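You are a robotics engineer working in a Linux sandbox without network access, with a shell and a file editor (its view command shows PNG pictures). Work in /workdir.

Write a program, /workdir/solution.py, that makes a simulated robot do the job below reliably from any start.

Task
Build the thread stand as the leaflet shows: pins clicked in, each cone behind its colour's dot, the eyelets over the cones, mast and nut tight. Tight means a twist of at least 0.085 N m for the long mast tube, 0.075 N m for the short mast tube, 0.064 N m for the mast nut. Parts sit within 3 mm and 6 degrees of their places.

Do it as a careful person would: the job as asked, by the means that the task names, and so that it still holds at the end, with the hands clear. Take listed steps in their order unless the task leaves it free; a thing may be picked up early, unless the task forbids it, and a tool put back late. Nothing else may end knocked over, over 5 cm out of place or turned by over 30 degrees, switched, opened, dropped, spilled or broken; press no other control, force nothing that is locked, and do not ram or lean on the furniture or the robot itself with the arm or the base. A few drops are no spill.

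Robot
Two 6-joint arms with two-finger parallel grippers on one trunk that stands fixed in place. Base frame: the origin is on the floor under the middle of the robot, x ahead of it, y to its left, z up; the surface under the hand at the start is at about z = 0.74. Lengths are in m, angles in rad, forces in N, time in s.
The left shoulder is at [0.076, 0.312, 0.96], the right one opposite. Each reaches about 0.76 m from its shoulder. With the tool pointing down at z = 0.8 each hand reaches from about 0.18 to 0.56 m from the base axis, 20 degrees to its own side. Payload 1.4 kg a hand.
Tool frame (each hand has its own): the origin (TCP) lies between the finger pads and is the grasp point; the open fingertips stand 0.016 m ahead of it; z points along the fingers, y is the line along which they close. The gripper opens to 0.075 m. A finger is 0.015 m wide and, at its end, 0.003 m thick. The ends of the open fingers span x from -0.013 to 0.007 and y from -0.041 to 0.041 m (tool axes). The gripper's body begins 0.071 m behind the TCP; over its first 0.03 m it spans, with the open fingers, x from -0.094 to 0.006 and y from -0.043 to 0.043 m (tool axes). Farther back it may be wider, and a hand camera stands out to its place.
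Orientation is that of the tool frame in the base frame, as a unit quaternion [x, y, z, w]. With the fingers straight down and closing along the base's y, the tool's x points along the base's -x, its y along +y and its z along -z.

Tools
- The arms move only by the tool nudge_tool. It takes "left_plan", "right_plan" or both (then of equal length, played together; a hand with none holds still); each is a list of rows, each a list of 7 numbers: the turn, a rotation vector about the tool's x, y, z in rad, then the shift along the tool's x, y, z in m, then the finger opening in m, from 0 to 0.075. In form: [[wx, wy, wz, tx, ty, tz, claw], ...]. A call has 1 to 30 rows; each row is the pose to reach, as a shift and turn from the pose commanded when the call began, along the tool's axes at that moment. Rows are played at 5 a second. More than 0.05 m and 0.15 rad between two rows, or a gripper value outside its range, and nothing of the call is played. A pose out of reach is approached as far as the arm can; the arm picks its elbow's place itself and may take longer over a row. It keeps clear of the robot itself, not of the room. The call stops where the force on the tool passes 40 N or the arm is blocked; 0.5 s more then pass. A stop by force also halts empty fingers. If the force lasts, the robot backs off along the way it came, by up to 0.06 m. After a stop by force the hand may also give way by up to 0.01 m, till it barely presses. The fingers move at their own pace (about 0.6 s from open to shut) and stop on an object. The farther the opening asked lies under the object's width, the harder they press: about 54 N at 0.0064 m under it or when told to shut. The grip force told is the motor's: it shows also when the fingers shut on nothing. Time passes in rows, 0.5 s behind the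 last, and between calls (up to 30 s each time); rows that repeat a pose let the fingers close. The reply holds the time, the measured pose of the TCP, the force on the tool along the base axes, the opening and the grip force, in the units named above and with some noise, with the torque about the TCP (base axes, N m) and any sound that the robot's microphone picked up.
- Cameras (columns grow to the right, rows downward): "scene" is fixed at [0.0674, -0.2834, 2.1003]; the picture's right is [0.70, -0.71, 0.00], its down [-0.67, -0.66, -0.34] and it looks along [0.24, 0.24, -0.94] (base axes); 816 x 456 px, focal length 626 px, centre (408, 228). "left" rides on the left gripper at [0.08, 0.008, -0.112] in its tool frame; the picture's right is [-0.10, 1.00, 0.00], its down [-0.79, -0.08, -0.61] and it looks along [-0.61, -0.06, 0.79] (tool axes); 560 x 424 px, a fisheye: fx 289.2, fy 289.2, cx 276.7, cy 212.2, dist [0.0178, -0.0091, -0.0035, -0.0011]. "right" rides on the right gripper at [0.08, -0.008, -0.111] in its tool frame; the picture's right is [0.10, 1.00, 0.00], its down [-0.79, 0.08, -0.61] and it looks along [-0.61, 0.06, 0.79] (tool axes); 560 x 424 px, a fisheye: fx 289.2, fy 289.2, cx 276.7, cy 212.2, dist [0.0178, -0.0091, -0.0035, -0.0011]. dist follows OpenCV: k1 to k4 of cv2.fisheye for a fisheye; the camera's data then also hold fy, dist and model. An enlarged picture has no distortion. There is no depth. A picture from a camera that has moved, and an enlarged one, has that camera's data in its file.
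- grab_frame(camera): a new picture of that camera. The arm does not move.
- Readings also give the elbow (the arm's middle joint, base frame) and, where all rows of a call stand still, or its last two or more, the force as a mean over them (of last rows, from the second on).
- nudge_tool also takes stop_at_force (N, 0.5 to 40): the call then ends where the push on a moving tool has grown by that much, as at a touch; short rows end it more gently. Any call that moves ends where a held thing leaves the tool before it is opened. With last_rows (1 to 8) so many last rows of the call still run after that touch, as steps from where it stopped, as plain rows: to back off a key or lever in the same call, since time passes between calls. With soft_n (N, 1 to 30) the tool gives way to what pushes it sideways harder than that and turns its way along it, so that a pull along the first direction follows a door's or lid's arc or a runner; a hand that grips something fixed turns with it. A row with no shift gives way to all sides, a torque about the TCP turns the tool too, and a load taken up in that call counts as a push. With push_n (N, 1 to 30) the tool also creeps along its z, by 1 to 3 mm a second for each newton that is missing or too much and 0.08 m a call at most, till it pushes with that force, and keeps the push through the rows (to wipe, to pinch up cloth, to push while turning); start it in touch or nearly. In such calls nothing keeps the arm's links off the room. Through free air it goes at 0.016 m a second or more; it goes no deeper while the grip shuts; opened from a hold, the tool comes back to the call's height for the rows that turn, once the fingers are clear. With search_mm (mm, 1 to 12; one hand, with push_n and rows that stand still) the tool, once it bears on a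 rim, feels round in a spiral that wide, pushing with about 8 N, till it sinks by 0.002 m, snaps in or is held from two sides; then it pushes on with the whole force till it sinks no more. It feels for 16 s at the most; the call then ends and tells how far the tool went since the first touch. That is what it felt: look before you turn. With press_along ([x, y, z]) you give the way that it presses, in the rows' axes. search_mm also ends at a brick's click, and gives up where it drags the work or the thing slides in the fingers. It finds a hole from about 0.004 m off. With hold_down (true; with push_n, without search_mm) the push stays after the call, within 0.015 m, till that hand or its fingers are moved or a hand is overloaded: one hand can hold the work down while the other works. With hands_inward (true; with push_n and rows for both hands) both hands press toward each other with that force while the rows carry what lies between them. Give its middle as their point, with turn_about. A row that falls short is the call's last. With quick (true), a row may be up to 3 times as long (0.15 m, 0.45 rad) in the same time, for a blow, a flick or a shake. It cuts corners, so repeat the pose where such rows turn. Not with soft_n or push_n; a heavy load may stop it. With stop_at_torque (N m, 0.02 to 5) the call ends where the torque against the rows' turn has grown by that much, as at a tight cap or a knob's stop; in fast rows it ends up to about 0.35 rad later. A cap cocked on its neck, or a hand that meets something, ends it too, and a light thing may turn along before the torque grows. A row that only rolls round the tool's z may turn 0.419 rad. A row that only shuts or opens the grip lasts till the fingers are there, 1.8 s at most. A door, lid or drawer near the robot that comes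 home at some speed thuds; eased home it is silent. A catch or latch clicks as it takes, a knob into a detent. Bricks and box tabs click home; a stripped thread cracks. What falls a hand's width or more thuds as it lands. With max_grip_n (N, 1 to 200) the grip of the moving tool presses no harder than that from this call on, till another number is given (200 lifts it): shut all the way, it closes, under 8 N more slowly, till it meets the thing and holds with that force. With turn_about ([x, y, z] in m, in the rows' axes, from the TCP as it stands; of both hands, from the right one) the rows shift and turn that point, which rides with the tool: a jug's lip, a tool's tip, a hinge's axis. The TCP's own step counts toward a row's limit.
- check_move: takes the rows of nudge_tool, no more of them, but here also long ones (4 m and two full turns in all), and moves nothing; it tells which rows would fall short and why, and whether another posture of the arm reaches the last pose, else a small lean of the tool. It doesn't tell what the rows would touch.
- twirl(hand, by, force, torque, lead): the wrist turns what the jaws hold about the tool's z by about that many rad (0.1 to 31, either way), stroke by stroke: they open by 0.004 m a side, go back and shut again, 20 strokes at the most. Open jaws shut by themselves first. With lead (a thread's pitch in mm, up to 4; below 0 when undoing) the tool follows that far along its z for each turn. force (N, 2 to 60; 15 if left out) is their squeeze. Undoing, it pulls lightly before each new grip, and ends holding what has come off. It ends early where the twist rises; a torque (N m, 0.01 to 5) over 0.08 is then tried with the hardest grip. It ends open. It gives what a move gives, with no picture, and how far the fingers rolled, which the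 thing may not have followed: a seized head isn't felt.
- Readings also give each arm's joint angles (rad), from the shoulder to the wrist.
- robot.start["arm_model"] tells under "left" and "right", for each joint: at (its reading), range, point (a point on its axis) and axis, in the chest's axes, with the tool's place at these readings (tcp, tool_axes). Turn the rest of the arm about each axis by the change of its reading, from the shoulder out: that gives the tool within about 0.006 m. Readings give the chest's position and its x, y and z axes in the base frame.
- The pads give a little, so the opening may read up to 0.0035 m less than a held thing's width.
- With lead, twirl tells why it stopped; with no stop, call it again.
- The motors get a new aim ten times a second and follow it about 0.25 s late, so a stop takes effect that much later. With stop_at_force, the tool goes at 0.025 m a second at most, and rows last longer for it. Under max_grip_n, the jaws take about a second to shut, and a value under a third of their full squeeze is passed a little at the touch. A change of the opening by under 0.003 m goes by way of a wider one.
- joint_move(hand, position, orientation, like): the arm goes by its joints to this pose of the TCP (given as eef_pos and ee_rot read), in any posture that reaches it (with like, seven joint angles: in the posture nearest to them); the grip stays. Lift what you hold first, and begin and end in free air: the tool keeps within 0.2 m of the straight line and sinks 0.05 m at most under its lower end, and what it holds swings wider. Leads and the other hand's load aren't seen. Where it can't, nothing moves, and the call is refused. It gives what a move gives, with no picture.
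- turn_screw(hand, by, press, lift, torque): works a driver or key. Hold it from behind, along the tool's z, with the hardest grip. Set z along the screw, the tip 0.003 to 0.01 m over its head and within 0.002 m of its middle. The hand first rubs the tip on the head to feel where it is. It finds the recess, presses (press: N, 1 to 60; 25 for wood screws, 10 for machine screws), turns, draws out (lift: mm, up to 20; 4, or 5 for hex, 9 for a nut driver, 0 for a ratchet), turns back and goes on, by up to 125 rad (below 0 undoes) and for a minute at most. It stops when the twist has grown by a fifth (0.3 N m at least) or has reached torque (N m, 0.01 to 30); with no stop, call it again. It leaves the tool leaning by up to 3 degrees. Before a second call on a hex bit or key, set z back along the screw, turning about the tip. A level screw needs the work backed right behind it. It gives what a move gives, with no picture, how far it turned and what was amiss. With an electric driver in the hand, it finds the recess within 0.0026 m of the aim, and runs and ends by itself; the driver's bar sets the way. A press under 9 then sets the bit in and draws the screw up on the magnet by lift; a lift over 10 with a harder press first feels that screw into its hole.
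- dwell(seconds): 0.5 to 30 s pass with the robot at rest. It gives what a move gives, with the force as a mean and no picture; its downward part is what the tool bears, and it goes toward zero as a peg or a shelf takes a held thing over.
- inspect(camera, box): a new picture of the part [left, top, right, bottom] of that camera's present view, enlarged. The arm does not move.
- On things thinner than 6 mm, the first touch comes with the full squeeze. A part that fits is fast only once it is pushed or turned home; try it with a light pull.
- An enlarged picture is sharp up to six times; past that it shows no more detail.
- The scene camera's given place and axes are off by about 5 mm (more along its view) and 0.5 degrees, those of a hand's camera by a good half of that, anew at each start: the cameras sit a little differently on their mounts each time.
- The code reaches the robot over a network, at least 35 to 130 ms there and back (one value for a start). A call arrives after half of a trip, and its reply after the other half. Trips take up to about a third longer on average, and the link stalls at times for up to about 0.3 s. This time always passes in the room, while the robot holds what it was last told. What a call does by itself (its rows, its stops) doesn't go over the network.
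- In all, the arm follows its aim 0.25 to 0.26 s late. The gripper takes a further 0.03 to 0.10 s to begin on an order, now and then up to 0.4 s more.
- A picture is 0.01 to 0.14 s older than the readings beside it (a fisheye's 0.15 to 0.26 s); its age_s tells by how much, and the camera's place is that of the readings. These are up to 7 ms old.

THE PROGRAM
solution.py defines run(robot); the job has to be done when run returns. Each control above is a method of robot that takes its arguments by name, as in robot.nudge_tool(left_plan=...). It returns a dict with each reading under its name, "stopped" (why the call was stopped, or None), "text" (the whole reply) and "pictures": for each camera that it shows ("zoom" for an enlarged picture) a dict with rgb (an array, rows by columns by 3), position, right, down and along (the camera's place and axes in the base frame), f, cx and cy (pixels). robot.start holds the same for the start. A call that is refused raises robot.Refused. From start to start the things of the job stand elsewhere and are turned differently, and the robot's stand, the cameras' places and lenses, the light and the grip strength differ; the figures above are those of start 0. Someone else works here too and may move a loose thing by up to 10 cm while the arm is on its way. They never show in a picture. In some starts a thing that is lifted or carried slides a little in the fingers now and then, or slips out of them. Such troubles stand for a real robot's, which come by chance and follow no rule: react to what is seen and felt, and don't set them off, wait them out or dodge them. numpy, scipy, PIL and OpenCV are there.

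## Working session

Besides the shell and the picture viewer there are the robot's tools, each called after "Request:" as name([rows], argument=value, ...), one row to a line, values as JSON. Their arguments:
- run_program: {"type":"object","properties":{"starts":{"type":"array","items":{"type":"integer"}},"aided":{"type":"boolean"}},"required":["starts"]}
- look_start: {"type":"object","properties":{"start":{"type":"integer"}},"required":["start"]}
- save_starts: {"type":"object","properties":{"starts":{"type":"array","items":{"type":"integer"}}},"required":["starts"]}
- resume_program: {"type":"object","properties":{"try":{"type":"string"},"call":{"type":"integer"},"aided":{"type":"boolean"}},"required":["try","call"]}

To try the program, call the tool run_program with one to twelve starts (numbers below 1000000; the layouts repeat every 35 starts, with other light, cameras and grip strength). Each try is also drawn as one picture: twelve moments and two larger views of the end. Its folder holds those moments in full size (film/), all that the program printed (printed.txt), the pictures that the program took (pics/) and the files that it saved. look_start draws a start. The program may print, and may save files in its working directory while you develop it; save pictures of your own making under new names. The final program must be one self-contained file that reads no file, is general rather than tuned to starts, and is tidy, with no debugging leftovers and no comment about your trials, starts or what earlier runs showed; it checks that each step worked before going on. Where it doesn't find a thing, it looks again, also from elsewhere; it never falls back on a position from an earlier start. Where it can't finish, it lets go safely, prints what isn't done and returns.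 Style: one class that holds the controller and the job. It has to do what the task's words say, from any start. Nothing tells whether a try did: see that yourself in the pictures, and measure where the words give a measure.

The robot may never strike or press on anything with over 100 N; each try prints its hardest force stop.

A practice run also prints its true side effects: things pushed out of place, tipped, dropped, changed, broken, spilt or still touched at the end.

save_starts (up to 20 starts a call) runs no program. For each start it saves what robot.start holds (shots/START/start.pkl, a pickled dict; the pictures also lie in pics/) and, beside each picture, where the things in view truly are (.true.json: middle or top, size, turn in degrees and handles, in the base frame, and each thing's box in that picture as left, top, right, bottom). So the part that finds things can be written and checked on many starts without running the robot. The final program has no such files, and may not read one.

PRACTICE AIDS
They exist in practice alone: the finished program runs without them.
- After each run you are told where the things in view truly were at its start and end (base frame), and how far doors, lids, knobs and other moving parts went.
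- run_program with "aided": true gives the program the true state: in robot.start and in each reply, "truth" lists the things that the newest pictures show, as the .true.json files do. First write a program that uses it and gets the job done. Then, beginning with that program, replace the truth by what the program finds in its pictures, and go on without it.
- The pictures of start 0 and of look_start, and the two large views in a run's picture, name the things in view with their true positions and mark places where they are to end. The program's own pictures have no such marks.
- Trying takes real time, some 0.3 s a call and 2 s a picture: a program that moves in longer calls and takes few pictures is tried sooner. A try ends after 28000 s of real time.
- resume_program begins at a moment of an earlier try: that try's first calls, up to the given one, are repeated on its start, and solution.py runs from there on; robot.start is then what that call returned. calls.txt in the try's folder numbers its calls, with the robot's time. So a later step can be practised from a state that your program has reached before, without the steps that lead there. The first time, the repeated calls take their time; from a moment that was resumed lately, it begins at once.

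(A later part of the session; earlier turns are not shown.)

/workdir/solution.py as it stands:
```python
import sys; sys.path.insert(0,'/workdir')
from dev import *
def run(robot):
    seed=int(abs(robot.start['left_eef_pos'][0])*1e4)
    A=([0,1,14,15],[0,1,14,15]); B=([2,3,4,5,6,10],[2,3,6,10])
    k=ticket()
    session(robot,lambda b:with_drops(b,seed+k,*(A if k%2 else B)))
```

```bash
cd /workdir; cp final.py solution.py; for d in runs/033_*; do echo "=== $d"; grep -vE "^\s+(feed|stroke|marks|guide|press|watch|second|peek|held)|CHECKPOINT|hover|heard|plate|trunk|seen" $d/out.txt | cut -c1-190 > /tmp/o_$(basename $d).txt; wc -l /tmp/o_$(basename $d).txt; done; cat /tmp/o_033_start491.txt /tmp/o_033_start492.txt
```

```text
=== runs/033_start491
74 /tmp/o_033_start491.txt
=== runs/033_start492
153 /tmp/o_033_start492.txt
=== runs/033_start493
187 /tmp/o_033_start493.txt
=== runs/033_start494
87 /tmp/o_033_start494.txt
=== runs/033_start495
84 /tmp/o_033_start495.txt
=== runs/033_start497
55 /tmp/o_033_start497.txt
=== runs/033_start498
225 /tmp/o_033_start498.txt
=== runs/033_start499
49 /tmp/o_033_start499.txt
pin t 133.4 call 74 left lean 45 1.3 [] 
  pick left at [ 55.  252.  -16.5] axis [-0.  0.  1.] fit [ 1.  -3.9 -1.6] 0.54 101
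  shut 6.3 54.7 [0.  0.8 0.2] trim [ 1.2  0.9 -1.3] TRUE [-0.9 -0.4  1.8] tilt 0 yaw -89
DROP (16, 4) call 85
   cand pin None [-96. -25.  30.] 161 0.34 TRUE [101.1 204.9   2.2] tilt 0 yaw -90
    closer ('left', 'right') 0 [-107.1  -31.9   67.6] 160 -0.60 TRUE [112.1 211.9 -35.6] tilt 0 yaw -90
   cand pin None [-56. -86.  14.] 109 0.33 TRUE [ 60.6 266.4  17.6] tilt 0 yaw -90
    closer ['right'] 3 [-52.3 -54.3   5.2] 90 0.20 TRUE [ 57.3 234.3  26.8] tilt 0 yaw -90
   cand pin None [ 106. -186.  -17.] 90 0.33 TRUE [-100.8  365.8   49.4] tilt 0 yaw -90
    closer ['right'] 3 [ 110.9 -215.9  -18.9] 89 -0.09 TRUE [-105.9  395.9   50.9] tilt 0 yaw -90
   cand pin None [  42. -216.   -2.] 76 0.32 TRUE [-36.9 395.5  33.7] tilt 0 yaw -90
    closer ('left', 'right') 0 [  42.7 -176.8  -11.6] 75 -0.60 TRUE [-37.7 356.8  43.6] tilt 0 yaw -90
   cand pin None [ -78. -214.  -14.] 91 0.32 TRUE [ 83.4 393.8  45.6] tilt 0 yaw -90
    closer ('left', 'right') 0 [ -82.9 -253.5  -12.7] 91 -0.60 TRUE [ 87.9 433.5  44.7] tilt 0 yaw -90
   cand pin None [ -32. -197.    1.] 103 0.31 TRUE [ 36.7 377.2  30.7] tilt 0 yaw -90
    closer ['right'] 3 [ -27. -179.   -6.] 98 -0.30 TRUE [ 32. 359.  38.] tilt 0 yaw -90
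   cand pin None [ -41. -212.   34.] 172 0.31 TRUE [ 46.4 391.7  -2.1] tilt 0 yaw -90
    closer ['right'] 3 [ -45.1 -200.    42.7] 165 -0.24 TRUE [ 50.1 380.  -10.7] tilt 0 yaw -90
   cand pin None [ 58. 253.  28.] 1 0.52 TRUE [-2.5 -0.8  3.7] tilt 0 yaw -85
    closer ['left'] 3 [ 55.7 252.2  30.2] 1 0.54 TRUE [-0.7 -0.2  1.8] tilt 0 yaw -85
pin t 296.5 call 183 left lean 45 1.3 [] 
  pick left at [ 54.6 252.4 -18.3] axis [ 0.02 -0.    1.  ] fit [-0.6  0.1  0.2] 0.58 103
  shut 6.5 54.9 [ 0.1  0.9 -0.6] trim [ 2.5 -0.1 -0.8] TRUE [0.5 0.  2.5] tilt 0 yaw -85
DONE pin
pin t 344.6 call 222 left lean 45 1.2 [] 
  pick left at [  5.  228.  -16.5] axis [0. 0. 1.] fit [-0.3  0.2 -0.6] 0.56 105
  shut 6.8 54.9 [-0.9 -0.4 -1.6] trim [ 1.1 -0.3 -1.7] TRUE [-0.9 -0.5  1.6] tilt 1 yaw -90
DROP (14, 4) call 233
   cand pin None [  17. -151.   32.] 15 0.32 TRUE [-17.6  53.    6.4] tilt 1 yaw -95
    closer ['right'] 3 [  12.5 -156.    28.5] 161 -0.29 TRUE [-13.5  58.    9.5] tilt 1 yaw -95
   cand pin None [ -25. -177.   -1.] 74 0.31 TRUE [24.1 79.4 38.9] tilt 1 yaw -95
    closer ['right'] 3 [ -31.5 -179.     7.5] 66 -0.22 TRUE [30.5 81.  30.5] tilt 1 yaw -95
   cand pin None [ 20. 270. -11.] 99 0.39 TRUE [1.5 7.  4.3] tilt 98 yaw 21
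    closer ['left'] 3 [ 22.6 278.3 -10.1] 98 0.61 TRUE [-0.6 -1.3  3.1] tilt 98 yaw 21
pin t 491.4 call 313 left lean 45 1.2 [] 
  pick left at [ 55.  204.  -16.5] axis [0. 0. 1.] fit [ 0.4 -4.4 -1.6] 0.49 101
  shut 6.7 55.3 [-0.4  0.1 -2.1] trim [ 0.7  1.8 -1.1] TRUE [-1.1  0.   2.8] tilt 0 yaw -90
DONE pin
pin t 539.6 call 353 left lean 45 1.1 [] 
  pick left at [  5.  180.  -16.5] axis [ 0. -0.  1.] fit [ 0.1  0.6 -0.5] 0.7 103
  shut 6.7 55.4 [-1.   0.4 -0.1] trim [ 1.   2.8 -1.9] TRUE [-1.5  0.4  1.5] tilt 1 yaw -90
DONE pin
pin t 585.9 call 391 left lean 90 9.9 [array([-65. , 201.5,  -9.9])] 
  pick left at [  6.4 233.2  -2.8] axis [ 0.33  0.93 -0.15] fit [-0.7 -0.5 -1.3] 0.74 95
  shut 6.7 55.1 [ 0.8 -0.3 -0.2] trim [ 2.2  1.  -0.3] TRUE [ 1.2 -0.9  3.9] tilt 99 yaw 26
   cand pin None [-67. 248. -10.] 82 0.41 TRUE [-0.1  0.4 -2. ] tilt 92 yaw 12
    closer ['left'] 3 [-67.3 248.3 -10.5] 92 0.47 TRUE [ 0.3 -0.3 -1.5] tilt 92 yaw 12
pin t 648.4 call 435 left lean 58 4.0 [] 
  pick left at [-67.1 199.9  -9.9] axis [-0.    1.   -0.04] fit [-0.7 -1.2  1.1] 0.61 105
  shut 7.3 54.8 [ 1.2 -0.6 -0.4] trim [1.8 1.  0.4] TRUE [ 1.9  0.9 -0. ] tilt 92 yaw 14
DONE pin
holder t 702.7 call 475 right lean 30 2.3 [] 
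  pick right at [-186.    64.   -17.8] axis [0. 0. 1.] fit [-0.2  0.5  0. ] 0.51 73
  shut 33.2 26.8 [1.2 0.4 0.1] trim [0.6 1.1 0.7] TRUE [ 1.  -1.3  1. ] tilt 5 yaw -149
DROP (11, 5) call 488
holder t 808.0 call 536 right lean 30 3.1 [] 
  pick right at [-202.2  194.   -22.8] axis [-0.34 -0.    0.94] fit [-0.7 -2.2  0.4] 0.39 73
  shut 33.0 26.8 [-0.1  0.6 -0.4] trim [ 5.9  1.  -2.4] TRUE [-0.6  2.7  0.2] tilt 20 yaw 139
DONE holder
blue cone t 865.1 call 578 right lean 30 1.4 [] 
  pick right at [ -55. -180.  -18.] axis [0. 0. 1.] fit [-0.   1.4  0.3] 0.65 94
  shut 41.0 26.1 [ 0.3 -0.7 -0.8] trim [ 3.6 -0.6 -1.6] TRUE [-0.7 -0.1 -0.3] tilt 0 yaw -90
DROP (8, 3) call 590
   cand cone blue [ -16. -217.    9.] 90 0.46 TRUE [ 3.7  6.2 -4.9] tilt 95 yaw 161
    closer ['right'] 3 [ -11.7 -211.6    5. ] 95 0.65 TRUE [-0.3  0.6 -1. ] tilt 95 yaw 161
blue cone t 988.3 call 651 right lean 90 8.0 [array([  25. , -489.8,   -1.4])] 
  pick right at [ -11.5 -161.8    9.6] axis [-0.   -1.   -0.09] fit [-0.6 -0.4 -1.7] 0.63 101
  shut 45.8 27.3 [ 1.6  0.1 -0.3] trim [-0.1  1.3  0.4] TRUE [ 1.4  1.1 -1.7] tilt 95 yaw 165
   cand cone blue [  25. -435.   -6.] 96 0.44 TRUE [-1.5 -3.6 -0.6] tilt 95 yaw -7
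    closer ['right'] 3 [  25.5 -440.6   -7.9] 95 0.58 TRUE [-2.5  1.6  0.9] tilt 95 yaw -7
blue cone t 1111.1 call 725 right lean 67 2.7 [] 
  pick right at [  25.2 -490.4   -1.4] axis [ 0.01  1.   -0.09] fit [-1.6  0.8  0.3] 0.63 143
  shut 39.7 25.9 [ 0.8 -1.2 -0.3] trim [-0.4  1.3 -0.7] TRUE [ 0.1  1.  -1. ] tilt 95 yaw -8
DONE blue cone
pin t 120.5 call 69 right lean 38 1.6 [] 
  pick right at [  5.  180.  -16.5] axis [ 0. -0.  1.] fit [ 0.4  0.2 -0. ] 0.42 99
  shut 6.6 57.9 [-1.3 -0.2 -1.6] trim [-0.   0.3  0.3] TRUE [-2.2 -1.3  1. ] tilt 0 yaw -90
DROP (10, 4) call 82
   cand pin None [15. 52.  4.] 84 0.42 TRUE [1.3 0.7 1.5] tilt 92 yaw 168
    closer ['right'] 3 [15.8 54.1  6.1] 92 0.61 TRUE [ 0.2 -1.1 -0.1] tilt 92 yaw 168
pin t 174.0 call 107 right lean 66 5.1 [] 
  pick right at [ 10.1 102.2   8.1] axis [ 0.12 -0.99 -0.04] fit [ 0.6  0.7 -2.2] 0.43 107
  shut 6.4 57.7 [-0.1  0.1 -0.1] trim [ 0.1  2.1 -1.8] TRUE [-0.5 -0.8 -0. ] tilt 92 yaw 168
   PECK
DONE pin
pin t 235.7 call 155 left lean 45 1.3 [] 
  pick left at [ 55.  252.  -16.5] axis [0. 0. 1.] fit [ 1.4 -3.7 -1.3] 0.44 103
  shut 6.7 58.3 [-0.5  0.  -1.9] trim [ 0.5  0.8 -1.7] TRUE [-2.2  1.4  1.4] tilt 0 yaw -90
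DROP (16, 6) call 166
   cand pin None [ 40. 120.  12.] 68 0.33 TRUE [ 1.  15.5 -7.7] tilt 67 yaw -64
    closer ['right'] 3 [ 41.5 125.6   9.1] 68 0.02 TRUE [-0.5  9.4 -5.1] tilt 67 yaw -64
   cand pin None [ -52. -123.   30.] 160 0.32 TRUE [53.4 25.1  8.1] tilt 3 yaw -14
    closer ['right'] 3 [ -56.7 -121.1   27. ] 162 -0.32 TRUE [57.7 23.1 11. ] tilt 3 yaw -14
   cand pin None [ -23. -135.    0.] 92 0.31 TRUE [24.3 36.7 37.6] tilt 3 yaw -14
    closer ['right'] 3 [   2.6 -129.5    2.8] 90 0.12 TRUE [-1.6 31.5 35.2] tilt 3 yaw -14
   cand pin None [59. 27.  1.] 82 0.31 TRUE [-17.8 107.9   3.1] tilt 67 yaw -64
    closer ['right'] 3 [53.7 42.6  4.5] 88 0.01 TRUE [-12.7  92.4  -0.5] tilt 67 yaw -64
   cand pin None [61. -4.  3.] 110 0.3 TRUE [-59.7 -94.2  35.2] tilt 3 yaw -14
    closer ['right'] 3 [ 56.3 -42.    7.7] 89 -0.07 TRUE [-55.3 -56.   30.3] tilt 3 yaw -14
   cand pin None [ 60. 320.  -7.] 111 0.38 TRUE [-55.1 -92.2  39.3] tilt 0 yaw -90
    closer ['left'] 3 [ 51.4 322.6 -16.3] 88 -0.05 TRUE [-46.4 -94.6  48.3] tilt 0 yaw -90
   cand pin None [ 48. 118.   8.] 72 0.35 TRUE [-7.1 16.6 -3.9] tilt 67 yaw -64
    closer ['left'] 3 [ 43.3 134.    0.3] 69 0.28 TRUE [-2.3  1.   3.7] tilt 67 yaw -64
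   cand pin None [ 19. 329. -10.] 82 0.34 TRUE [ -14.4 -101.1   42.4] tilt 0 yaw -90
    closer ('left', 'right') 0 [-18.6 318.3 -16.2] 81 -0.60 TRUE [ 23.6 -90.3  48.2] tilt 0 yaw -90
   cand pin None [-187. -264.   -8.] 78 0.34 TRUE [188.1 166.2  45.7] tilt 3 yaw -14
    closer ['right'] 3 [-187.7 -272.2  -20.2] 90 0.05 TRUE [188.7 174.2  58.2] tilt 3 yaw -14
   cand pin None [-187. -252.  -17.] 83 0.33 TRUE [188.2 153.5  55.2] tilt 3 yaw -14
    closer ['right'] 3 [-187.9 -273.   -21.8] 89 0.02 TRUE [188.9 175.   59.8] tilt 3 yaw -14
   cand pin None [-130. -321.  -23.] 97 0.33 TRUE [131.1 222.5  60.9] tilt 3 yaw -14
    closer ['right'] 3 [-139.8 -320.9  -16.2] 90 0.04 TRUE [140.8 222.9  54.2] tilt 3 yaw -14
   cand pin None [ 106. -264.  -18.] 90 0.32 TRUE [-105.   165.6   55.7] tilt 3 yaw -14
    closer ['right'] 3 [ 111.4 -229.5  -18.6] 89 -0.05 TRUE [-110.4  131.5   56.6] tilt 3 yaw -14
   cand pin None [ -33. -211.  -10.] 100 0.32 TRUE [ 34.5 112.7  47.8] tilt 3 yaw -14
    closer ('left', 'right') 0 [ -30.1 -250.    -3.1] 99 -0.60 TRUE [ 31.1 152.   41.1] tilt 3 yaw -14
pin t 476.3 call 321 left lean 45 1.3 [] 
  pick left at [  5.  228.  -16.5] axis [ 0. -0.  1.] fit [ 0.9 -0.3 -1.4] 0.7 103
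  shut 6.6 57.7 [-0.6 -0.2 -0.5] trim [-0.4  0.7 -0.4] TRUE [-2.3 -0.   2.5] tilt 0 yaw -90
DONE pin
pin t 525.6 call 360 left lean 45 1.1 [] 
  pick left at [ 55.  204.  -16.5] axis [0. 0. 1.] fit [ 1.9 -3.2 -1.2] 0.38 103
  shut 6.9 57.8 [ 0.2 -0.5 -0.8] trim [ 0.3 -0.5  0. ] TRUE [-2.3  1.6  2.2] tilt 1 yaw -90
   PECK
DONE pin
   cand pin None [-51. -79.  12.] 75 0.31 TRUE [ 52.5 -18.8  26.2] tilt 2 yaw -14
    closer ['right'] 3 [-49.8 -67.2  -0.3] 89 0.12 TRUE [ 50.8 -30.8  38.3] tilt 2 yaw -14
   cand pin None [ -52. -122.   35.] 21 0.31 TRUE [52.6 23.6  3.3] tilt 2 yaw -14
    closer ['right'] 3 [ -59.2 -118.1   34.5] 18 -0.21 TRUE [60.2 20.1  3.5] tilt 2 yaw -14
   cand pin None [ 68. -13. -11.] 96 0.31 TRUE [-68.9 -18.7  48.5] tilt 0 yaw -50
    closer ['right'] 3 [ 61.  -44.1 -10. ] 90 0.06 TRUE [-62.   12.1  47. ] tilt 0 yaw -50
   cand pin None [-188. -265.   -4.] 77 0.35 TRUE [188.5 166.5  42. ] tilt 2 yaw -14
    closer ['right'] 3 [-186.8 -271.9  -23. ] 90 0.07 TRUE [187.8 173.9  61. ] tilt 2 yaw -14
   cand pin None [-131. -319.  -18.] 88 0.34 TRUE [132.2 220.7  55.7] tilt 2 yaw -14
    closer ['right'] 3 [-143.6 -318.8  -18.8] 90 -0.03 TRUE [144.6 220.8  56.8] tilt 2 yaw -14
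   cand pin None [ -46. -295.   34.] 15 0.34 TRUE [ 46.6 197.3   4.2] tilt 2 yaw -14
    closer ['right'] 3 [ -43.8 -278.6   31.5] 15 -0.24 TRUE [ 44.8 180.6   6.5] tilt 2 yaw -14
   cand pin None [ 40. 131.   6.] 68 0.34 TRUE [ 1.1  4.1 -2.1] tilt 67 yaw -64
    closer ['left'] 3 [ 41.9 135.    4.1] 67 0.55 TRUE [-0.9 -0.  -0.1] tilt 67 yaw -64
pin t 742.7 call 514 right lean 45 4.8 [] 
  pick right at [ 42.4 179.7 -14.8] axis [-0.01 -0.92  0.39] fit [-0.1 -0.3 -1.2] 0.52 45
  shut 6.3 57.8 [ 0.   0.5 -0.8] trim [ 2.4  1.  -1.2] TRUE [0.3 1.2 1. ] tilt 67 yaw -65
   PECK
   PECK
   PECK
   PECK
   PECK
   PECK
   PECK
   PECK
   PECK
   PECK
   PECK
   PECK
   PECK
   PECK
   PECK
   PECK
   PECK
   PECK
   PECK
   PECK
   PECK
   PECK
   PECK
   PECK
   PECK
   PECK
   PECK
   PECK
   PECK
   PECK
   PECK
   PECK
   PECK
   PECK
   PECK
   PECK
   PECK
   PECK
   PECK
   PECK
   PECK
   PECK
   PECK
   PECK
   PECK
   PECK
   PECK
   PECK
   PECK
   PECK
   PECK
   PECK
   cand pin None [-46. 254. -10.] 89 0.43 TRUE [-1.7  0.3 -2.1] tilt 92 yaw 84
    closer ['left'] 3 [-47.3 253.1 -12. ] 91 0.55 TRUE [-0.7  0.9  0. ] tilt 92 yaw 84
pin t 1170.7 call 917 left lean 60 5.9 [] 
  pick left at [  1.  249.4  -9.8] axis [-1.    0.08 -0.04] fit [-0.9  1.  -0.6] 0.67 57
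  shut 6.3 57.2 [ 1.6 -1.1  0.9] trim [ 1.1 -0.1  0.3] TRUE [ 0.3 -0.8 -0.2] tilt 92 yaw 85
DONE pin
holder t 1219.9 call 956 right lean 30 2.5 [] 
  pick right at [-106.   149.   -17.8] axis [0. 0. 1.] fit [0.7 0.5 1. ] 0.49 72
  shut 32.8 28.0 [ 0.  -0.4 -0.4] trim [ 0.3  1.8 -1.2] TRUE [ 0.8 -1.1 -1. ] tilt 0 yaw 16
DROP (11, 4) call 967
   cand holder None [ -63. -240.    1.] 107 0.33 TRUE [-89.  494.9  -1.9] tilt 0 yaw 24
    closer ('left', 'right') 0 [ -63.  -239.9    0.9] 106 0.00 TRUE [-89.  494.9  -1.9] tilt 0 yaw 24
holder t 1325.9 call 1015 right lean 30 2.9 [] 
  pick right at [-152.   255.   -17.8] axis [-0. -0.  1.] fit [0.2 0.6 2.5] 0.48 72
  shut 33.1 27.5 [ 0.4  0.5 -0.4] trim [ 3.8  0.5 -0.4] TRUE [ 1.6 -0.  -2.4] tilt 0 yaw 23
DONE holder
blue cone t 1386.5 call 1059 right lean 30 1.4 [] 
  pick right at [ -55. -180.  -18.] axis [0. 0. 1.] fit [2.7 2.6 0.1] 0.65 114
  shut 40.5 27.6 [ 1.  -0.7 -0.8] trim [ 1.2 -1.9  2.1] TRUE [-1.9 -1.5 -0.1] tilt 1 yaw -90
DROP (8, 6) call 1070
   cand cone blue [   3. -213.    4.] 96 0.58 TRUE [-2.   2.4 -0.1] tilt 95 yaw 170
    closer ['right'] 3 [   3.1 -211.8    3.9] 95 0.62 TRUE [-2.1  0.8  0.1] tilt 95 yaw 170
   cand holder None [  -5. -153.    9.] 92 0.3 TRUE [ 5.  56.6 12. ] tilt 3 yaw -16
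    closer ('left', 'right') 0 [  -5.  -152.6    9. ] 92 0.00 TRUE [ 5.  56.6 12. ] tilt 3 yaw -16
blue cone t 1510.2 call 1129 right lean 45 1.5 [array([-110.,  190.,  -18.])] 
  pick right at [ -55. -265.  -18.] axis [0. 0. 1.] fit [-0.6 -3.2  1.3] 0.65 140
  shut 40.2 27.2 [ 0.6  1.2 -0.1] trim [1.6 0.9 0.2] TRUE [ 0.   1.7 -1.2] tilt 1 yaw -91
blue cone t 1542.0 call 1153 right lean 60 42.4 [array([ -35., -395.,  -29.])] 
  pick right at [   5.5 -162.1    9.6] axis [-0.05 -0.99 -0.09] fit [-1.1 -2.3 -2. ] 0.73 99
  shut 39.2 27.8 [ 0.2 -0.2 -0.6] trim [ 1.7  1.4 -1.1] TRUE [-0.8  3.2 -1.8] tilt 95 yaw 170
blue cone t 1582.1 call 1177 right lean 38 1.2 [] 
  pick right at [ -31.5 -392.5  -29. ] axis [-0.01 -0.01  1.  ] fit [ 4.6  2.7 -0.1] 0.64 125
  shut 41.1 28.3 [ 0.   0.1 -2.4] trim [0.9 2.  0.6] TRUE [-1.8  0.4  0.1] tilt 0 yaw -18
DONE blue cone
```

```bash
cd /workdir; for n in 493 494; do echo == $n; awk '/cand/{c=$0; next} /closer/{ if ($0 ~ / 0\.(2[5-9]|[3-9])[0-9]* TRUE/ && $0 !~ /-0\.[0-9]+ TRUE/) {print c; print $0} else n++; next} /PECK/{p++; next} {if(n) print "   ("n" dismissed)"; if(p) print "   ("p" pecks)"; n=0;p=0; print}' /tmp/o_033_start$n.txt | cut -c1-150; done
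```

```text
== 493
pin t 119.7 call 67 left lean 52 1.4 [] 
  pick left at [ 55.  252.  -16.5] axis [-0. -0.  1.] fit [ 0.5 -0.6 -0.8] 0.47 107
  shut 6.6 57.1 [ 0.2  0.3 -1.4] trim [-0.7  0.4 -2.4] TRUE [-1.6  1.   1.9] tilt 0 yaw -90
DROP (17, 6) call 78
   cand pin None [ 58. 128. -15.] 92 0.36 TRUE [-9.2  2.2 18.9] tilt 90 yaw 2
    closer ['left'] 3 [ 49.9 130.4   3.6] 89 0.46 TRUE [-0.9 -0.4  0.4] tilt 90 yaw 2
   (6 dismissed)
pin t 289.6 call 169 left lean 90 11.1 [array([-110. ,  351.5,  -20.9])] 
  pick left at [ 47.7 178.9   3.2] axis [ 0.05 -1.    0.01] fit [ 0.4  1.2 -1.4] 0.67 93
  shut 6.7 57.1 [ 0.2 -0.8  0.2] trim [2.6 0.8 1.4] TRUE [-1.5 -1.7  1.6] tilt 89 yaw -1
   cand pin None [-112.  401.  -20.] 82 0.41 TRUE [ 0.2 -0.3 -3.4] tilt 92 yaw -11
    closer ['left'] 3 [-114.   402.5  -20.4] 92 0.50 TRUE [ 2.  -1.5 -2.6] tilt 92 yaw -11
pin t 358.5 call 215 left lean 52 1.4 [] 
  pick left at [  5.  228.  -16.5] axis [-0. -0.  1.] fit [0.1 1.1 0.1] 0.6 106
  shut 6.7 56.9 [ 0.6  0.5 -0.6] trim [2.7 1.8 1.7] TRUE [-0.6 -0.8  0.9] tilt 0 yaw -90
DONE pin
pin t 407.2 call 253 left lean 45 1.2 [] 
  pick left at [ 55.  204.  -16.5] axis [0. 0. 1.] fit [ 0.8  1.9 -0.9] 0.52 104
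  shut 6.6 57.2 [-0.2 -0.4  0.1] trim [3.4 1.4 1.1] TRUE [-0.7 -2.1  1.9] tilt 0 yaw -90
DROP (9, 3) call 264
   cand pin None [ 46. 101.  13.] 79 0.35 TRUE [ 8.6 16.2 -8.5] tilt 90 yaw 0
    closer ['right'] 3 [ 53.8 118.3   4.3] 91 0.33 TRUE [ 1.2 -1.3 -0.3] tilt 90 yaw 0
   cand pin None [ 51. 117.   5.] 96 0.34 TRUE [ 4.  -0.4 -0.5] tilt 90 yaw 0
    closer ['left'] 3 [ 55.3 117.3   1.6] 90 0.55 TRUE [-0.3 -0.3  2.4] tilt 90 yaw 0
   (8 dismissed)
pin t 614.9 call 379 right lean 66 5.6 [] 
  pick right at [ 54.4 165.7   4. ] axis [ 0.02 -1.   -0.  ] fit [-0.6  2.  -0.1] 0.52 108
  shut 6.9 56.8 [-0.3  0.9 -0.5] trim [ 0.5  0.8 -1.9] TRUE [-0.7 -1.3 -0. ] tilt 90 yaw 1
DONE pin
pin t 669.1 call 418 left lean 45 1.1 [] 
  pick left at [  5.  180.  -16.5] axis [ 0. -0.  1.] fit [ 1.3 -0.7 -1.2] 0.7 103
  shut 6.6 56.8 [-0.1 -0.4  0.1] trim [ 3.6 -0.1  1.2] TRUE [-1.5  0.4  2.2] tilt 0 yaw -90
DONE pin
pin t 719.9 call 459 left lean 66 4.2 [] 
  pick left at [-113.2  354.   -20.8] axis [-0.01  1.   -0.04] fit [-0.4  0.5  4.1] 0.66 108
   !! call 470 t 734.7 stopped in row 1 (left hand): the force on the tool passed its limit at 40 N (the readings are from after the stop); the comman
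  shut 10.2 0.1 [-2.9 -1.2  5.9] trim [ 6.5 -2.8 -5.7] TRUE [-1.8 -8.5  0.3] tilt 92 yaw -9
   (25 pecks)
pin t 1010.1 call 716 left lean 45 1.1 [] 
  pick left at [ 53.7 251.7 -16.5] axis [-0.01 -0.02  1.  ] fit [ 0.7 -3.6  0.1] 0.14 103
   cand pin None [ 19. 236.  -9.] 91 0.35 TRUE [-4.1 18.8 -3.4] tilt 92 yaw -169
    closer ['right'] 3 [ 14.9 255.1 -10.6] 93 0.37 TRUE [ 0.1 -0.1 -1.4] tilt 92 yaw -169
   (5 dismissed)
pin t 1175.5 call 821 left lean 90 10.5 [array([-110. ,  351.5,  -20.9])] 
  pick left at [  6.2 302.8  -9.8] axis [ 0.18 -0.98 -0.04] fit [ 1.7  1.7 -0.7] 0.69 97
  shut 6.7 56.6 [ 0.2  0.3 -0.8] trim [ 0.1 -1.2  2. ] TRUE [-0.7 -1.9 -0.1] tilt 92 yaw -169
   cand pin None [-112.  404.  -20.] 98 0.41 TRUE [-0.6 -2.7 -3.4] tilt 92 yaw 1
    closer ['left'] 3 [-113.7  401.6  -21. ] 92 0.47 TRUE [ 0.7 -0.6 -2. ] tilt 92 yaw 1
pin t 1241.2 call 865 left lean 66 4.1 [] 
  pick left at [-114.2  353.2  -20.8] axis [ 0.01  1.   -0.04] fit [-1.2 -0.3  4.6] 0.65 108
   !! call 876 t 1255.7 stopped in row 1 (left hand): the force on the tool passed its limit at 40 N (the readings are from after the stop); the comma
  shut 12.7 0.0 [-2.1  0.1  4.4] trim [ 1.5 -7.5 -3.7] TRUE [-3.2 -4.9 -0.8] tilt 92 yaw 1
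   (52 pecks)
pin t 1684.9 call 1270 left lean 45 1.1 [] 
  pick left at [ 58.3 246.5 -16.5] axis [-0.03  0.03  1.  ] fit [ 1.2  1.1 -0.2] 0.59 100
  shut 6.7 57.0 [-0.2 -0.5 -0.9] trim [-0.3  1.   5.7] TRUE [-2.   0.4  1.3] tilt 0 yaw 171
DONE pin
holder t 1738.0 call 1312 right lean 30 2.7 [] 
  pick right at [-202.2  -30.   -22.8] axis [-0.34 -0.    0.94] fit [-1.2  1.5  1.3] 0.33 73
  shut 33.6 27.6 [1.6 0.6 0.1] trim [0.  0.8 1.3] TRUE [ 0.6 -1.1 -0.5] tilt 21 yaw 38
DROP (11, 3) call 1324
   cand holder None [-212.  -25.   -6.] 13 0.58 TRUE [ 0.3 -1.4 -1.4] tilt 17 yaw 35
    closer ['right'] 3 [-212.2  -24.7   -3.6] 15 0.38 TRUE [ 0.2 -1.3 -3.4] tilt 17 yaw 35
holder t 1861.2 call 1383 right lean 30 2.7 [] 
  pick right at [-207.8  -24.6  -22.9] axis [-0.27 -0.01  0.96] fit [0.  1.7 1.4] 0.42 72
  shut 33.1 27.3 [ 1.9  0.1 -0.2] trim [ 3.7 -2.1 -2. ] TRUE [ 0.3 -2.1 -1.7] tilt 19 yaw 35
DONE holder
blue cone t 1918.9 call 1427 right lean 30 1.4 [] 
  pick right at [ -55. -180.  -18.] axis [0. 0. 1.] fit [2.8 2.5 0.2] 0.61 114
  shut 40.7 27.6 [ 1.  -0.4 -0. ] trim [ 4.  -2.6  0.9] TRUE [-2.4 -3.4 -0.2] tilt 0 yaw -90
DROP (8, 5) call 1440
   cand cone blue [ -34. -164.   32.] 0 0.66 TRUE [-2.2  0.9  0. ] tilt 0 yaw -86
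    closer ['right'] 3 [ -34.3 -163.    32.9] 1 0.66 TRUE [-1.7 -0.  -0.9] tilt 0 yaw -86
blue cone t 1968.0 call 1464 right lean 38 1.2 [] 
  pick right at [ -34.3 -163.    -6. ] axis [0. 0. 1.] fit [-0.5  3.6 -3.2] 0.49 115
  shut 38.1 26.3 [-0.6 -0.2 -1.3] trim [-0.7 -0.8 -2.2] TRUE [-4.  -7.3 -8.7] tilt 1 yaw -86
DONE blue cone
== 494
pin t 120.1 call 69 left lean 45 1.3 [] 
  pick left at [ 55.  252.  -16.5] axis [0. 0. 1.] fit [ 1.7 -2.  -0.6] 0.47 104
  shut 6.5 51.5 [-0.4  0.3 -1.6] trim [ 0.6  0.4 -1.7] TRUE [-2.1  0.8  0.6] tilt 0 yaw -90
DROP (17, 4) call 80
   cand pin None [-195.  117.   20.] 3 0.31 TRUE [199.7  62.7  12.1] tilt 0 yaw -90
    closer ['left'] 3 [-193.5  116.8   20.6] 1 0.25 TRUE [198.5  63.2  11.4] tilt 0 yaw -90
   (14 dismissed)
pin t 346.5 call 217 left lean 45 1.3 [] 
  pick left at [  5.  228.  -16.5] axis [0. 0. 1.] fit [ 1.1 -2.1 -0.5] 0.53 104
  shut 6.8 51.8 [-0.3  0.  -1.1] trim [ 1.  -0.1  2.3] TRUE [-1.7  1.2  0.5] tilt 0 yaw -90
DONE pin
pin t 394.4 call 256 left lean 45 1.2 [] 
  pick left at [ 55.  204.  -16.5] axis [0. 0. 1.] fit [ 1.3 -0.3  0.3] 0.48 104
  shut 6.5 52.2 [-0.3  0.1 -0.2] trim [ 0.1 -0.4  2.1] TRUE [-2.   0.9 -0.3] tilt 0 yaw -90
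DROP (9, 3) call 267
   cand pin None [15. 26.  8.] 94 0.41 TRUE [-0.3  3.4 -2.1] tilt 92 yaw -8
    closer ['left'] 3 [15.1 28.1  6.9] 92 0.55 TRUE [-0.1  0.9 -0.9] tilt 92 yaw -8
   cand pin None [ 6. 28. 21.] 69 0.37 TRUE [  8.5   0.7 -14.7] tilt 92 yaw -8
    closer ['left'] 3 [14.5 28.7  7.9] 92 0.54 TRUE [ 0.5  0.3 -1.9] tilt 92 yaw -8
   cand pin None [ 39. 299. -13.] 96 0.4 TRUE [-1.1 -0.3 -0.4] tilt 94 yaw 8
    closer ['left'] 3 [ 39.  298.9 -12.5] 95 0.43 TRUE [-1.   0.1 -0.5] tilt 94 yaw 8
   (1 dismissed)
pin t 551.5 call 355 right lean 60 6.7 [] 
  pick right at [30.8 74.   8.2] axis [-0.32 -0.95 -0.04] fit [-0.9  1.3 -0.6] 0.62 59
  shut 6.6 51.8 [ 0.2  0.1 -0.4] trim [ 1.2  0.6 -0.8] TRUE [ 0.8 -0.4 -0.1] tilt 92 yaw -7
DONE pin
pin t 610.2 call 398 left lean 45 1.1 [] 
  pick left at [  5.  180.  -16.5] axis [ 0. -0.  1.] fit [1.4 0.1 0.4] 0.69 104
  shut 6.4 51.7 [-0.2  1.2 -0.1] trim [-0.6  1.  -1. ] TRUE [-2.1  2.2 -0.4] tilt 0 yaw -90
DONE pin
pin t 654.4 call 435 left lean 67 3.2 [] 
  pick left at [ 29.7 251.5  -8.2] axis [ 0.19  0.98 -0.09] fit [-0.5  2.  -3. ] 0.67 109
  shut 6.8 52.3 [ 0.1 -0.4 -0.2] trim [-0.1 -0.3  0.3] TRUE [-0.7 -3.2  0.2] tilt 94 yaw 63
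DONE pin
holder t 703.8 call 473 left lean 30 2.4 [] 
  pick left at [  3.  298.  -17.8] axis [-0. -0.  1.] fit [-2.1 -3.2 -1.8] 0.55 70
  shut 33.5 30.3 [ 0.7 -0.7  0. ] trim [-0.7  1.3  0.4] TRUE [-1.1  2.7  1.9] tilt 0 yaw 14
DROP (15, 5) call 484
   cand holder None [159. 214. -12.] 97 0.62 TRUE [ 1.  -1.  -0.3] tilt 97 yaw 53
    closer ['left'] 3 [159.  213.5 -12.4] 96 0.41 TRUE [ 1.  -0.5  0.4] tilt 97 yaw 53
holder t 829.8 call 543 left lean 30 2.5 [] 
  pick left at [-104.   319.   -17.8] axis [0. 0. 1.] fit [0.5 0.8 0.7] 0.54 71
  shut 32.8 30.5 [-0.1  1.5 -0.7] trim [1.1 1.1 0.5] TRUE [-0.5  0.6 -0.7] tilt 0 yaw 20
DONE holder
blue cone t 884.8 call 586 right lean 30 1.4 [] 
  pick right at [ -55. -180.  -18.] axis [0. 0. 1.] fit [2.5 0.9 0.5] 0.64 93
  shut 40.7 30.2 [-0.1  1.  -0.9] trim [ 0.3  0.7 -0.9] TRUE [-2.9 -0.3 -0.5] tilt 0 yaw -90
DROP (8, 6) call 597
   cand cone blue [   1. -211.    4.] 96 0.54 TRUE [-1.2  3.1 -0.4] tilt 95 yaw 172
    closer ['right'] 3 [   1.8 -209.2    4. ] 95 0.62 TRUE [-1.8  1.2 -0. ] tilt 95 yaw 172
blue cone t 935.6 call 621 right lean 45 1.6 [array([-110.,  190.,  -18.])] 
  pick right at [ -55. -265.  -18.] axis [0. 0. 1.] fit [ 0.8 -2.9  0.9] 0.68 140
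  shut 40.0 30.8 [ 0.8  0.9 -0.2] trim [ 1.3 -1.  -0.8] TRUE [-2.2  1.2 -0.9] tilt 1 yaw -90
blue cone t 968.1 call 644 right lean 45 8.3 [] 
  pick right at [   4.9 -159.5    9.6] axis [-0.06 -0.99 -0.09] fit [ 2.  -2.4 -0.4] 0.75 84
  shut 39.0 30.3 [ 0.7 -0.1 -0.6] trim [-0.4 -0.  -1.9] TRUE [-2.9  4.6 -0.8] tilt 95 yaw 174
   WIGGLE
   WIGGLE
DONE blue cone
```

```bash
cd /workdir; for n in 498; do echo == $n; awk '/cand/{c=$0; next} /closer/{ if ($0 ~ / 0\.(2[5-9]|[3-9])[0-9]* TRUE/ && $0 !~ /-0\.[0-9]+ TRUE/) {print c; print $0} else n++; next} /PECK/{p++; next} {if(n) print "   ("n" dismissed)"; if(p) print "   ("p" pecks)"; n=0;p=0; print}' /tmp/o_033_start$n.txt | cut -c1-150; done
```

```text
== 498
long tube t 117.9 call 67 right lean 45 1.2 [] 
  pick right at [  45.  -180.   -18.5] axis [ 0. -0.  1.] fit [ 0.7  1.5 -0.2] 0.54 104
  shut 15.8 57.9 [-0.4 -0.5 -0.7] trim [ 1.1 -0.1 -1.7] TRUE [-1.8 -1.4  0.2] tilt 0 yaw -90
DROP (5, 3) call 79
   cand long tube None [-85.  19.  -9.] 92 0.31 TRUE [254.3  21.2 -12.2] tilt 90 yaw 2
    closer ['left'] 3 [-97.1  43.9  -2.1] 88 0.32 TRUE [266.1  -3.9 -18.9] tilt 90 yaw 2
   cand long tube None [158.   5. -14.] 103 0.31 TRUE [11.  34.8 -7.4] tilt 90 yaw 2
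    closer ['left'] 3 [166.1  26.3 -20.7] 90 0.25 TRUE [ 2.9 13.7 -0.3] tilt 90 yaw 2
   cand long tube None [158.  33. -24.] 90 0.35 TRUE [11.1  7.3  3.1] tilt 90 yaw 2
    closer ['right'] 3 [169.6  45.2 -27.3] 89 0.52 TRUE [-0.6 -5.2  6.3] tilt 90 yaw 2
   (1 dismissed)
Stopped no grip reaches the long tube and its seat
short tube t 267.3 call 169 right lean 45 1.2 [] 
  pick right at [  45. -250.  -18.] axis [-0.  0.  1.] fit [ 0.2  1.4 -1.1] 0.57 118
  shut 12.3 58.5 [0.2 0.4 0.5] trim [ 0.9  0.1 -2. ] TRUE [-0.7 -1.2  1.1] tilt 1 yaw -90
DROP (8, 2) call 180
   cand short tube None [143.  58. -21.] 98 0.33 TRUE [ -72.4 -246.2   54.5] tilt 0 yaw -80
    closer ['left'] 3 [163.5  39.4 -19.7] 89 0.44 TRUE [ -92.5 -227.4   53.7] tilt 0 yaw -80
   cand short tube None [145.  73. -23.] 93 0.33 TRUE [ -74.3 -260.7   56.6] tilt 0 yaw -80
    closer ['left'] 3 [164.8  39.6 -21.2] 88 0.36 TRUE [ -93.8 -227.6   55.2] tilt 0 yaw -80
   cand short tube None [147.  17. -22.] 95 0.33 TRUE [ -75.5 -204.6   56.4] tilt 0 yaw -80
    closer ['left'] 3 [165.6  39.8 -20.1] 89 0.25 TRUE [ -94.6 -227.8   54.1] tilt 0 yaw -80
   cand short tube None [  72. -188.   33.] 0 0.49 TRUE [-1.2  0.1  0.7] tilt 0 yaw -80
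    closer ['right'] 3 [  72.6 -187.5   32.1] 0 0.55 TRUE [-1.6 -0.5  1.9] tilt 0 yaw -80
   (1 dismissed)
short tube t 420.3 call 277 right lean 45 1.2 [] 
  pick right at [  72.  -187.6  -19.9] axis [0.01 0.   1.  ] fit [-1.   0.5  0.3] 0.55 117
  shut 12.6 58.2 [-0.7 -0.1 -0.8] trim [ 2.2  0.9 -1.1] TRUE [-1.4 -0.5  1.6] tilt 0 yaw -80
   cand short tube None [145. -11. -24.] 95 0.39 TRUE [3.7 6.6 1.7] tilt 90 yaw -163
    closer ['left'] 3 [146.8  -4.3 -21.3] 90 0.29 TRUE [ 2.2  0.3 -0.7] tilt 90 yaw -163
   cand short tube None [144.   3. -15.] 91 0.35 TRUE [ 4.9 -6.7 -6.7] tilt 90 yaw -163
    closer ['left'] 3 [147.2  -2.8 -19.7] 90 0.33 TRUE [ 1.8 -1.2 -2.3] tilt 90 yaw -163
   cand short tube None [160.  79.   3.] 70 0.32 TRUE [-10.7 -82.6 -24.9] tilt 90 yaw -163
    closer ['left'] 3 [163.9  38.8 -20.5] 89 0.39 TRUE [-14.9 -42.8  -1.5] tilt 90 yaw -163
   cand short tube None [145. -11. -24.] 95 0.39 TRUE [3.7 6.6 1.7] tilt 90 yaw -163
    closer ['right'] 3 [146.4  -2.6 -21.5] 92 0.32 TRUE [ 2.6 -1.4 -0.5] tilt 90 yaw -163
   (4 dismissed)
short tube t 645.0 call 431 left lean 112 12.2 [array([-110. ,  348. ,  -21.9])] 
  pick left at [129.7  46.7 -21.9] axis [ 0.32 -0.95 -0.  ] fit [ 4.7 -1.2 -0.6] 0.53 78
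  shut 13.1 58.1 [-0.4  0.3 -1. ] trim [-0.  -1.1  1.5] TRUE [ 0.3 -0.8  2.9] tilt 90 yaw -164
   cand short tube None [-113.  398.   -8.] 73 0.39 TRUE [ -0.6   3.3 -14.3] tilt 90 yaw -1
    closer ['left'] 3 [-113.6  402.2  -23.3] 90 0.25 TRUE [-0.4 -1.2  1.3] tilt 90 yaw -1
   cand short tube None [-111.  432.  -25.] 90 0.36 TRUE [ -3.4 -31.3   3.4] tilt 90 yaw -1
    closer ['left'] 3 [-113.3  403.1  -21.3] 90 0.38 TRUE [-0.7 -2.1 -0.7] tilt 90 yaw -1
   (5 dismissed)
short tube t 769.1 call 526 left lean 90 4.3 [] 
  pick left at [-114.1  351.2  -21.9] axis [ 0.02  1.   -0.  ] fit [2.2 0.8 1.6] 0.5 111
  shut 12.6 57.9 [-0.3  0.5 -0.9] trim [ 1.6  0.2 -0. ] TRUE [-3.7 -3.   0. ] tilt 90 yaw 0
   cand short tube None [ 30. -54.   4.] 91 0.39 TRUE [-1.3 -6.1  3. ] tilt 90 yaw -14
    closer ['left'] 3 [ 29.8 -58.2   4.2] 88 0.50 TRUE [-0.8 -1.8  2.8] tilt 90 yaw -14
short tube t 872.5 call 591 right lean 60 43.4 [array([  45., -250.,  -18.])] 
  pick right at [42.8 -7.9  3.1] axis [-0.25 -0.97  0.02] fit [-1.4  1.3  1.1] 0.54 74
  shut 12.6 58.3 [1.9 0.8 0.1] trim [ 4.7 -0.1 -1.5] TRUE [ 1.7 -1.8 -0.1] tilt 90 yaw -15
short tube t 912.0 call 620 right lean 38 1.3 [] 
  pick right at [  46.9 -245.7  -18. ] axis [ 0.01 -0.05  1.  ] fit [ 2.4 -2.5  0.2] 0.11 114
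   cand short tube None [  86. -194.  -13.] 94 0.4 TRUE [-2.1 -8.7  2. ] tilt 90 yaw 141
    closer ['right'] 3 [  81.  -199.6   -9.1] 89 0.26 TRUE [ 3.  -3.4 -1.9] tilt 90 yaw 141
   cand short tube None [151.  71. -23.] 88 0.36 TRUE [ -66.6 -274.1   12.5] tilt 90 yaw 141
    closer ['right'] 3 [164.8  51.2 -22.4] 89 0.37 TRUE [ -80.8 -254.2   11.4] tilt 90 yaw 141
   cand short tube None [  87. -199.  -14.] 91 0.41 TRUE [-3.4 -4.1  3.1] tilt 90 yaw 141
    closer ['right'] 3 [  83.9 -202.6  -13.2] 91 0.32 TRUE [ 0.1 -0.4  2.2] tilt 90 yaw 141
   (21 dismissed)
short tube t 1324.1 call 920 right lean 90 4.8 [] 
  pick right at [  51.1 -243.   -10.9] axis [ 0.63  0.78 -0.  ] fit [ 0.6  1.3 -2. ] 0.62 111
  shut 12.6 57.8 [ 0.4 -0.5  0.3] trim [ 3.   0.1 -2.3] TRUE [-1.2 -1.9  3.1] tilt 90 yaw 141
   cand short tube None [ 15. -32.   7.] 90 0.4 TRUE [-14.5 -12.6  -0.3] tilt 90 yaw 137
    closer ['left'] 3 [  1.9 -45.3   7.6] 89 0.43 TRUE [-0.9  0.3 -0.6] tilt 90 yaw 137
short tube t 1421.7 call 985 left lean 90 4.9 [] 
  pick left at [37.1 -7.   7.1] axis [-0.68 -0.74  0.  ] fit [-0.1 -0.4 -1.6] 0.38 111
  shut 12.9 58.1 [-0.7  0.6 -0.8] trim [ 0.8 -0.6 -2. ] TRUE [-0.7  0.6 -0.1] tilt 90 yaw 137
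   cand short tube None [ 29. -44.  10.] 94 0.41 TRUE [ -5.3 -15.6  -2.6] tilt 90 yaw 166
    closer ['left'] 3 [ 24.9 -58.    7.2] 89 0.48 TRUE [-0.9 -2.  -0.2] tilt 90 yaw 166
short tube t 1526.8 call 1051 right lean 60 7.2 [array([  45., -250.,  -18.])] 
  pick right at [37.7 -7.6  7.1] axis [-0.25 -0.97  0.  ] fit [-2.   0.9 -1.2] 0.42 79
  shut 12.4 58.0 [-0.1  0.2 -0.7] trim [ 4.5  1.5 -2.1] TRUE [ 0.6 -2.7 -0.1] tilt 90 yaw 166
short tube t 1566.3 call 1081 right lean 38 1.3 [] 
  pick right at [  45.6 -247.   -18. ] axis [ 0.02 -0.03  1.  ] fit [-3.3 -0.3  0.3] 0.18 113
   cand short tube None [  67. -187.  -12.] 90 0.41 TRUE [-4.5 -5.3  1. ] tilt 90 yaw -22
    closer ['right'] 3 [  63.8 -194.4  -16.3] 89 0.32 TRUE [-0.8  2.4  5.3] tilt 90 yaw -22
   (1 dismissed)
short tube t 1613.0 call 1115 left lean 45 1.4 [array([-95., 190., -18.])] 
  pick left at [ -55. -180.  -18.] axis [ 0. -0.  1.] fit [0.6 1.7 1.6] 0.66 136
  shut 40.0 26.1 [-0.4 -1.5  0.4] trim [-0.4 -0.9 -0.2] TRUE [ 0.4 -1.2 -0.5] tilt 2 yaw -90
short tube t 1649.8 call 1140 right lean 135 50.9 [array([ -56.8, -431.8,  -21.9])] 
  pick right at [  44.8 -242.8  -16.4] axis [0.37 0.93 0.  ] fit [-3.7  1.8  2.9] 0.35 52
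  shut 12.3 57.9 [1.2 2.8 2.6] trim [  0.1  -7.4 -12.1] TRUE [-1.   2.5  3.7] tilt 90 yaw 158
   cand short tube None [ -11. -394.  -24.] 92 0.42 TRUE [-5.4 -4.9  1.6] tilt 90 yaw -45
    closer ['right'] 3 [ -14.2 -400.   -22.1] 90 0.51 TRUE [-1.8  1.   0.1] tilt 90 yaw -45
short tube t 1708.1 call 1185 right lean 90 4.1 [] 
  pick right at [ -51.  -436.8  -21.9] axis [ 0.71  0.71 -0.  ] fit [-0.5  0.7  0.8] 0.61 111
  shut 12.6 58.4 [ 0.2 -0.2 -0.2] trim [ 1.3  1.1 -2.3] TRUE [-1.  -1.  -0.1] tilt 90 yaw -45
   cand short tube None [141.  14. -24.] 91 0.39 TRUE [-1.4  4.5  2.5] tilt 90 yaw -155
    closer ['left'] 3 [141.6  17.9 -28.6] 90 0.34 TRUE [-1.6  0.1  6.6] tilt 90 yaw -155
Stopped no grip reaches the short tube and its seat
arm t 1812.0 call 1254 right lean 45 1.7 [] 
  pick right at [-97.   0. -10.] axis [0. 0. 1.] fit [-3.2  2.5  0.5] 0.72 201
  shut 18.5 34.5 [ 1.3  0.3 -0.6] trim [ 3.8  3.1 -1.5] TRUE [ 3.1 -2.4 -0.7] tilt 0 yaw -90
DROP (10, 5) call 1265
   cand arm None [-4. 23.  9.] 7 0.69 TRUE [-0.5  0.2 -1.6] tilt 0 yaw -90
    closer ['left'] 3 [-3.5 22.5 10.7] 7 0.55 TRUE [-0.5  0.5 -3.7] tilt 0 yaw -90
arm t 1868.8 call 1290 right lean 45 2.1 [] 
  pick right at [18.2 22.4  6.6] axis [-0.13  0.01  0.99] fit [-1.2  2.4  0.6] 0.4 208
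  shut 18.6 37.2 [1.4 1.6 1. ] trim [ 2.6 -0.9  0.5] TRUE [ 3.9 -0.8 -3.6] tilt 1 yaw -91
   cand arm None [-10.  -3.   9.] 4 0.7 TRUE [-0.7  0.8 -1.9] tilt 0 yaw -83
    closer ['left'] 3 [-10.8  -2.3   7.5] 3 0.52 TRUE [-0.2  0.3 -0.5] tilt 0 yaw -83
arm t 1957.5 call 1353 right lean 54 2.9 [] 
  pick right at [10.4  0.3  1.8] axis [-0.06 -0.01  1.  ] fit [-2.4  4.1 -2.4] 0.52 171
  shut 18.6 38.0 [ 1.6  0.4 -0.2] trim [ 1.4 -2.2 -0.1] TRUE [ 3.7 -2.7  0.4] tilt 0 yaw -83
   cand arm None [20. -0. 13.] 25 0.69 TRUE [ 0.2  0.  -1. ] tilt 22 yaw -90
    closer ['left'] 3 [20.4 -0.5 11.9] 22 0.51 TRUE [-0.4  0.5  0.1] tilt 22 yaw -90
Stopped no grip reaches the arm and its seat
nut t 2048.4 call 1421 left lean 45 2.0 [] 
  pick left at [ 65. 294. -18.] axis [-0.  0.  1.] fit [ 0.6  3.4 -1.8] 0.45 39
  shut 22.8 21.9 [ 0.4  0.5 -0.3] trim [ 1.5  0.4 -1.4] TRUE [-0.  -3.2  1.8] tilt 0 yaw -6
DROP (15, 6) call 1432
   cand nut None [ 78. 210. -11.] 0 0.61 TRUE [0.5 0.7 0. ] tilt 0 yaw -2
    closer ['left'] 3 [ 78.6 211.4 -13.4] 2 0.39 TRUE [-0.6 -0.4  2.4] tilt 0 yaw -2
   (1 dismissed)
nut t 2163.1 call 1492 left lean 0 5.1 [array([-110.,  400.,  -29.])] 
  pick left at [ 78.6 211.4 -18. ] axis [ 0. -0.  1.] fit [-0.1 -0.1  0. ] 0.39 26
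  shut 22.7 22.4 [ 0.4 -1.1 -0.3] trim [1.5 0.1 0.1] TRUE [-0.3 -0.1 -0. ] tilt 0 yaw -3
nut t 2198.1 call 1515 left lean 45 2.1 [] 
  pick left at [-110.3  400.1  -29. ] axis [0. 0. 1.] fit [ 1.7 -0.4 -0.8] 0.66 38
  shut 22.8 21.9 [ 0.8 -0.2  0.4] trim [2.1 0.8 2.7] TRUE [-3.6 -0.7  0.8] tilt 0 yaw -2
   cand nut None [-6.  1.  7.] 0 0.87 TRUE [-1.7  0.3  0. ] tilt 180 yaw 2
    closer ['left'] 3 [-7.   0.6  8.3] 179 0.62 TRUE [-1.   0.4 -1.3] tilt 180 yaw 2
nut t 2297.5 call 1582 right lean 125 8.8 [array([ -99.9, -399.9,  -17. ])] 
  pick right at [-6.9  0.5 14.2] axis [-0.01  0.01 -1.  ] fit [-1.9  0.1 -0.7] 0.68 36
  shut 22.8 22.1 [ 1.5 -0.1 -0.3] trim [ 2.  -1.5  0.7] TRUE [2.9 1.4 0.5] tilt 179 yaw 1
   cand nut None [ -91. -394.  -17.] 94 0.63 TRUE [-0.8  2.3 -0.4] tilt 90 yaw 135
    closer ['right'] 3 [ -91.9 -393.3  -14.3] 90 0.59 TRUE [-0.1  1.3 -2.7] tilt 90 yaw 135
nut t 2365.8 call 1626 right lean 90 3.4 [] 
  pick right at [ -96.9 -398.2  -16.9] axis [ 0.71  0.7  -0.  ] fit [-0.5  1.3 -0.3] 0.61 39
  shut 22.7 22.8 [-0.3  0.9 -0.2] trim [-1.4 -1.4  1.4] TRUE [ 0.4  0.  -0.1] tilt 90 yaw 134
   cand nut None [ 5. -6.  7.] 0 0.86 TRUE [-0.5  0.7  0. ] tilt 180 yaw 95
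    closer ['left'] 3 [ 5.  -6.3  5.8] 0 0.55 TRUE [0.  1.3 1.2] tilt 180 yaw 95
nut t 2461.8 call 1691 right lean 45 2.2 [] 
  pick right at [ 5.  -6.3  0. ] axis [0. 0. 1.] fit [-1.8  0.1 -0.8] 0.5 39
  shut 22.7 21.9 [0.4 1.3 1.1] trim [ 0.6 -1.1  0.3] TRUE [1.9 1.2 0.8] tilt 180 yaw 95
   (12 dismissed)
Stopped the nut is not to be found
```

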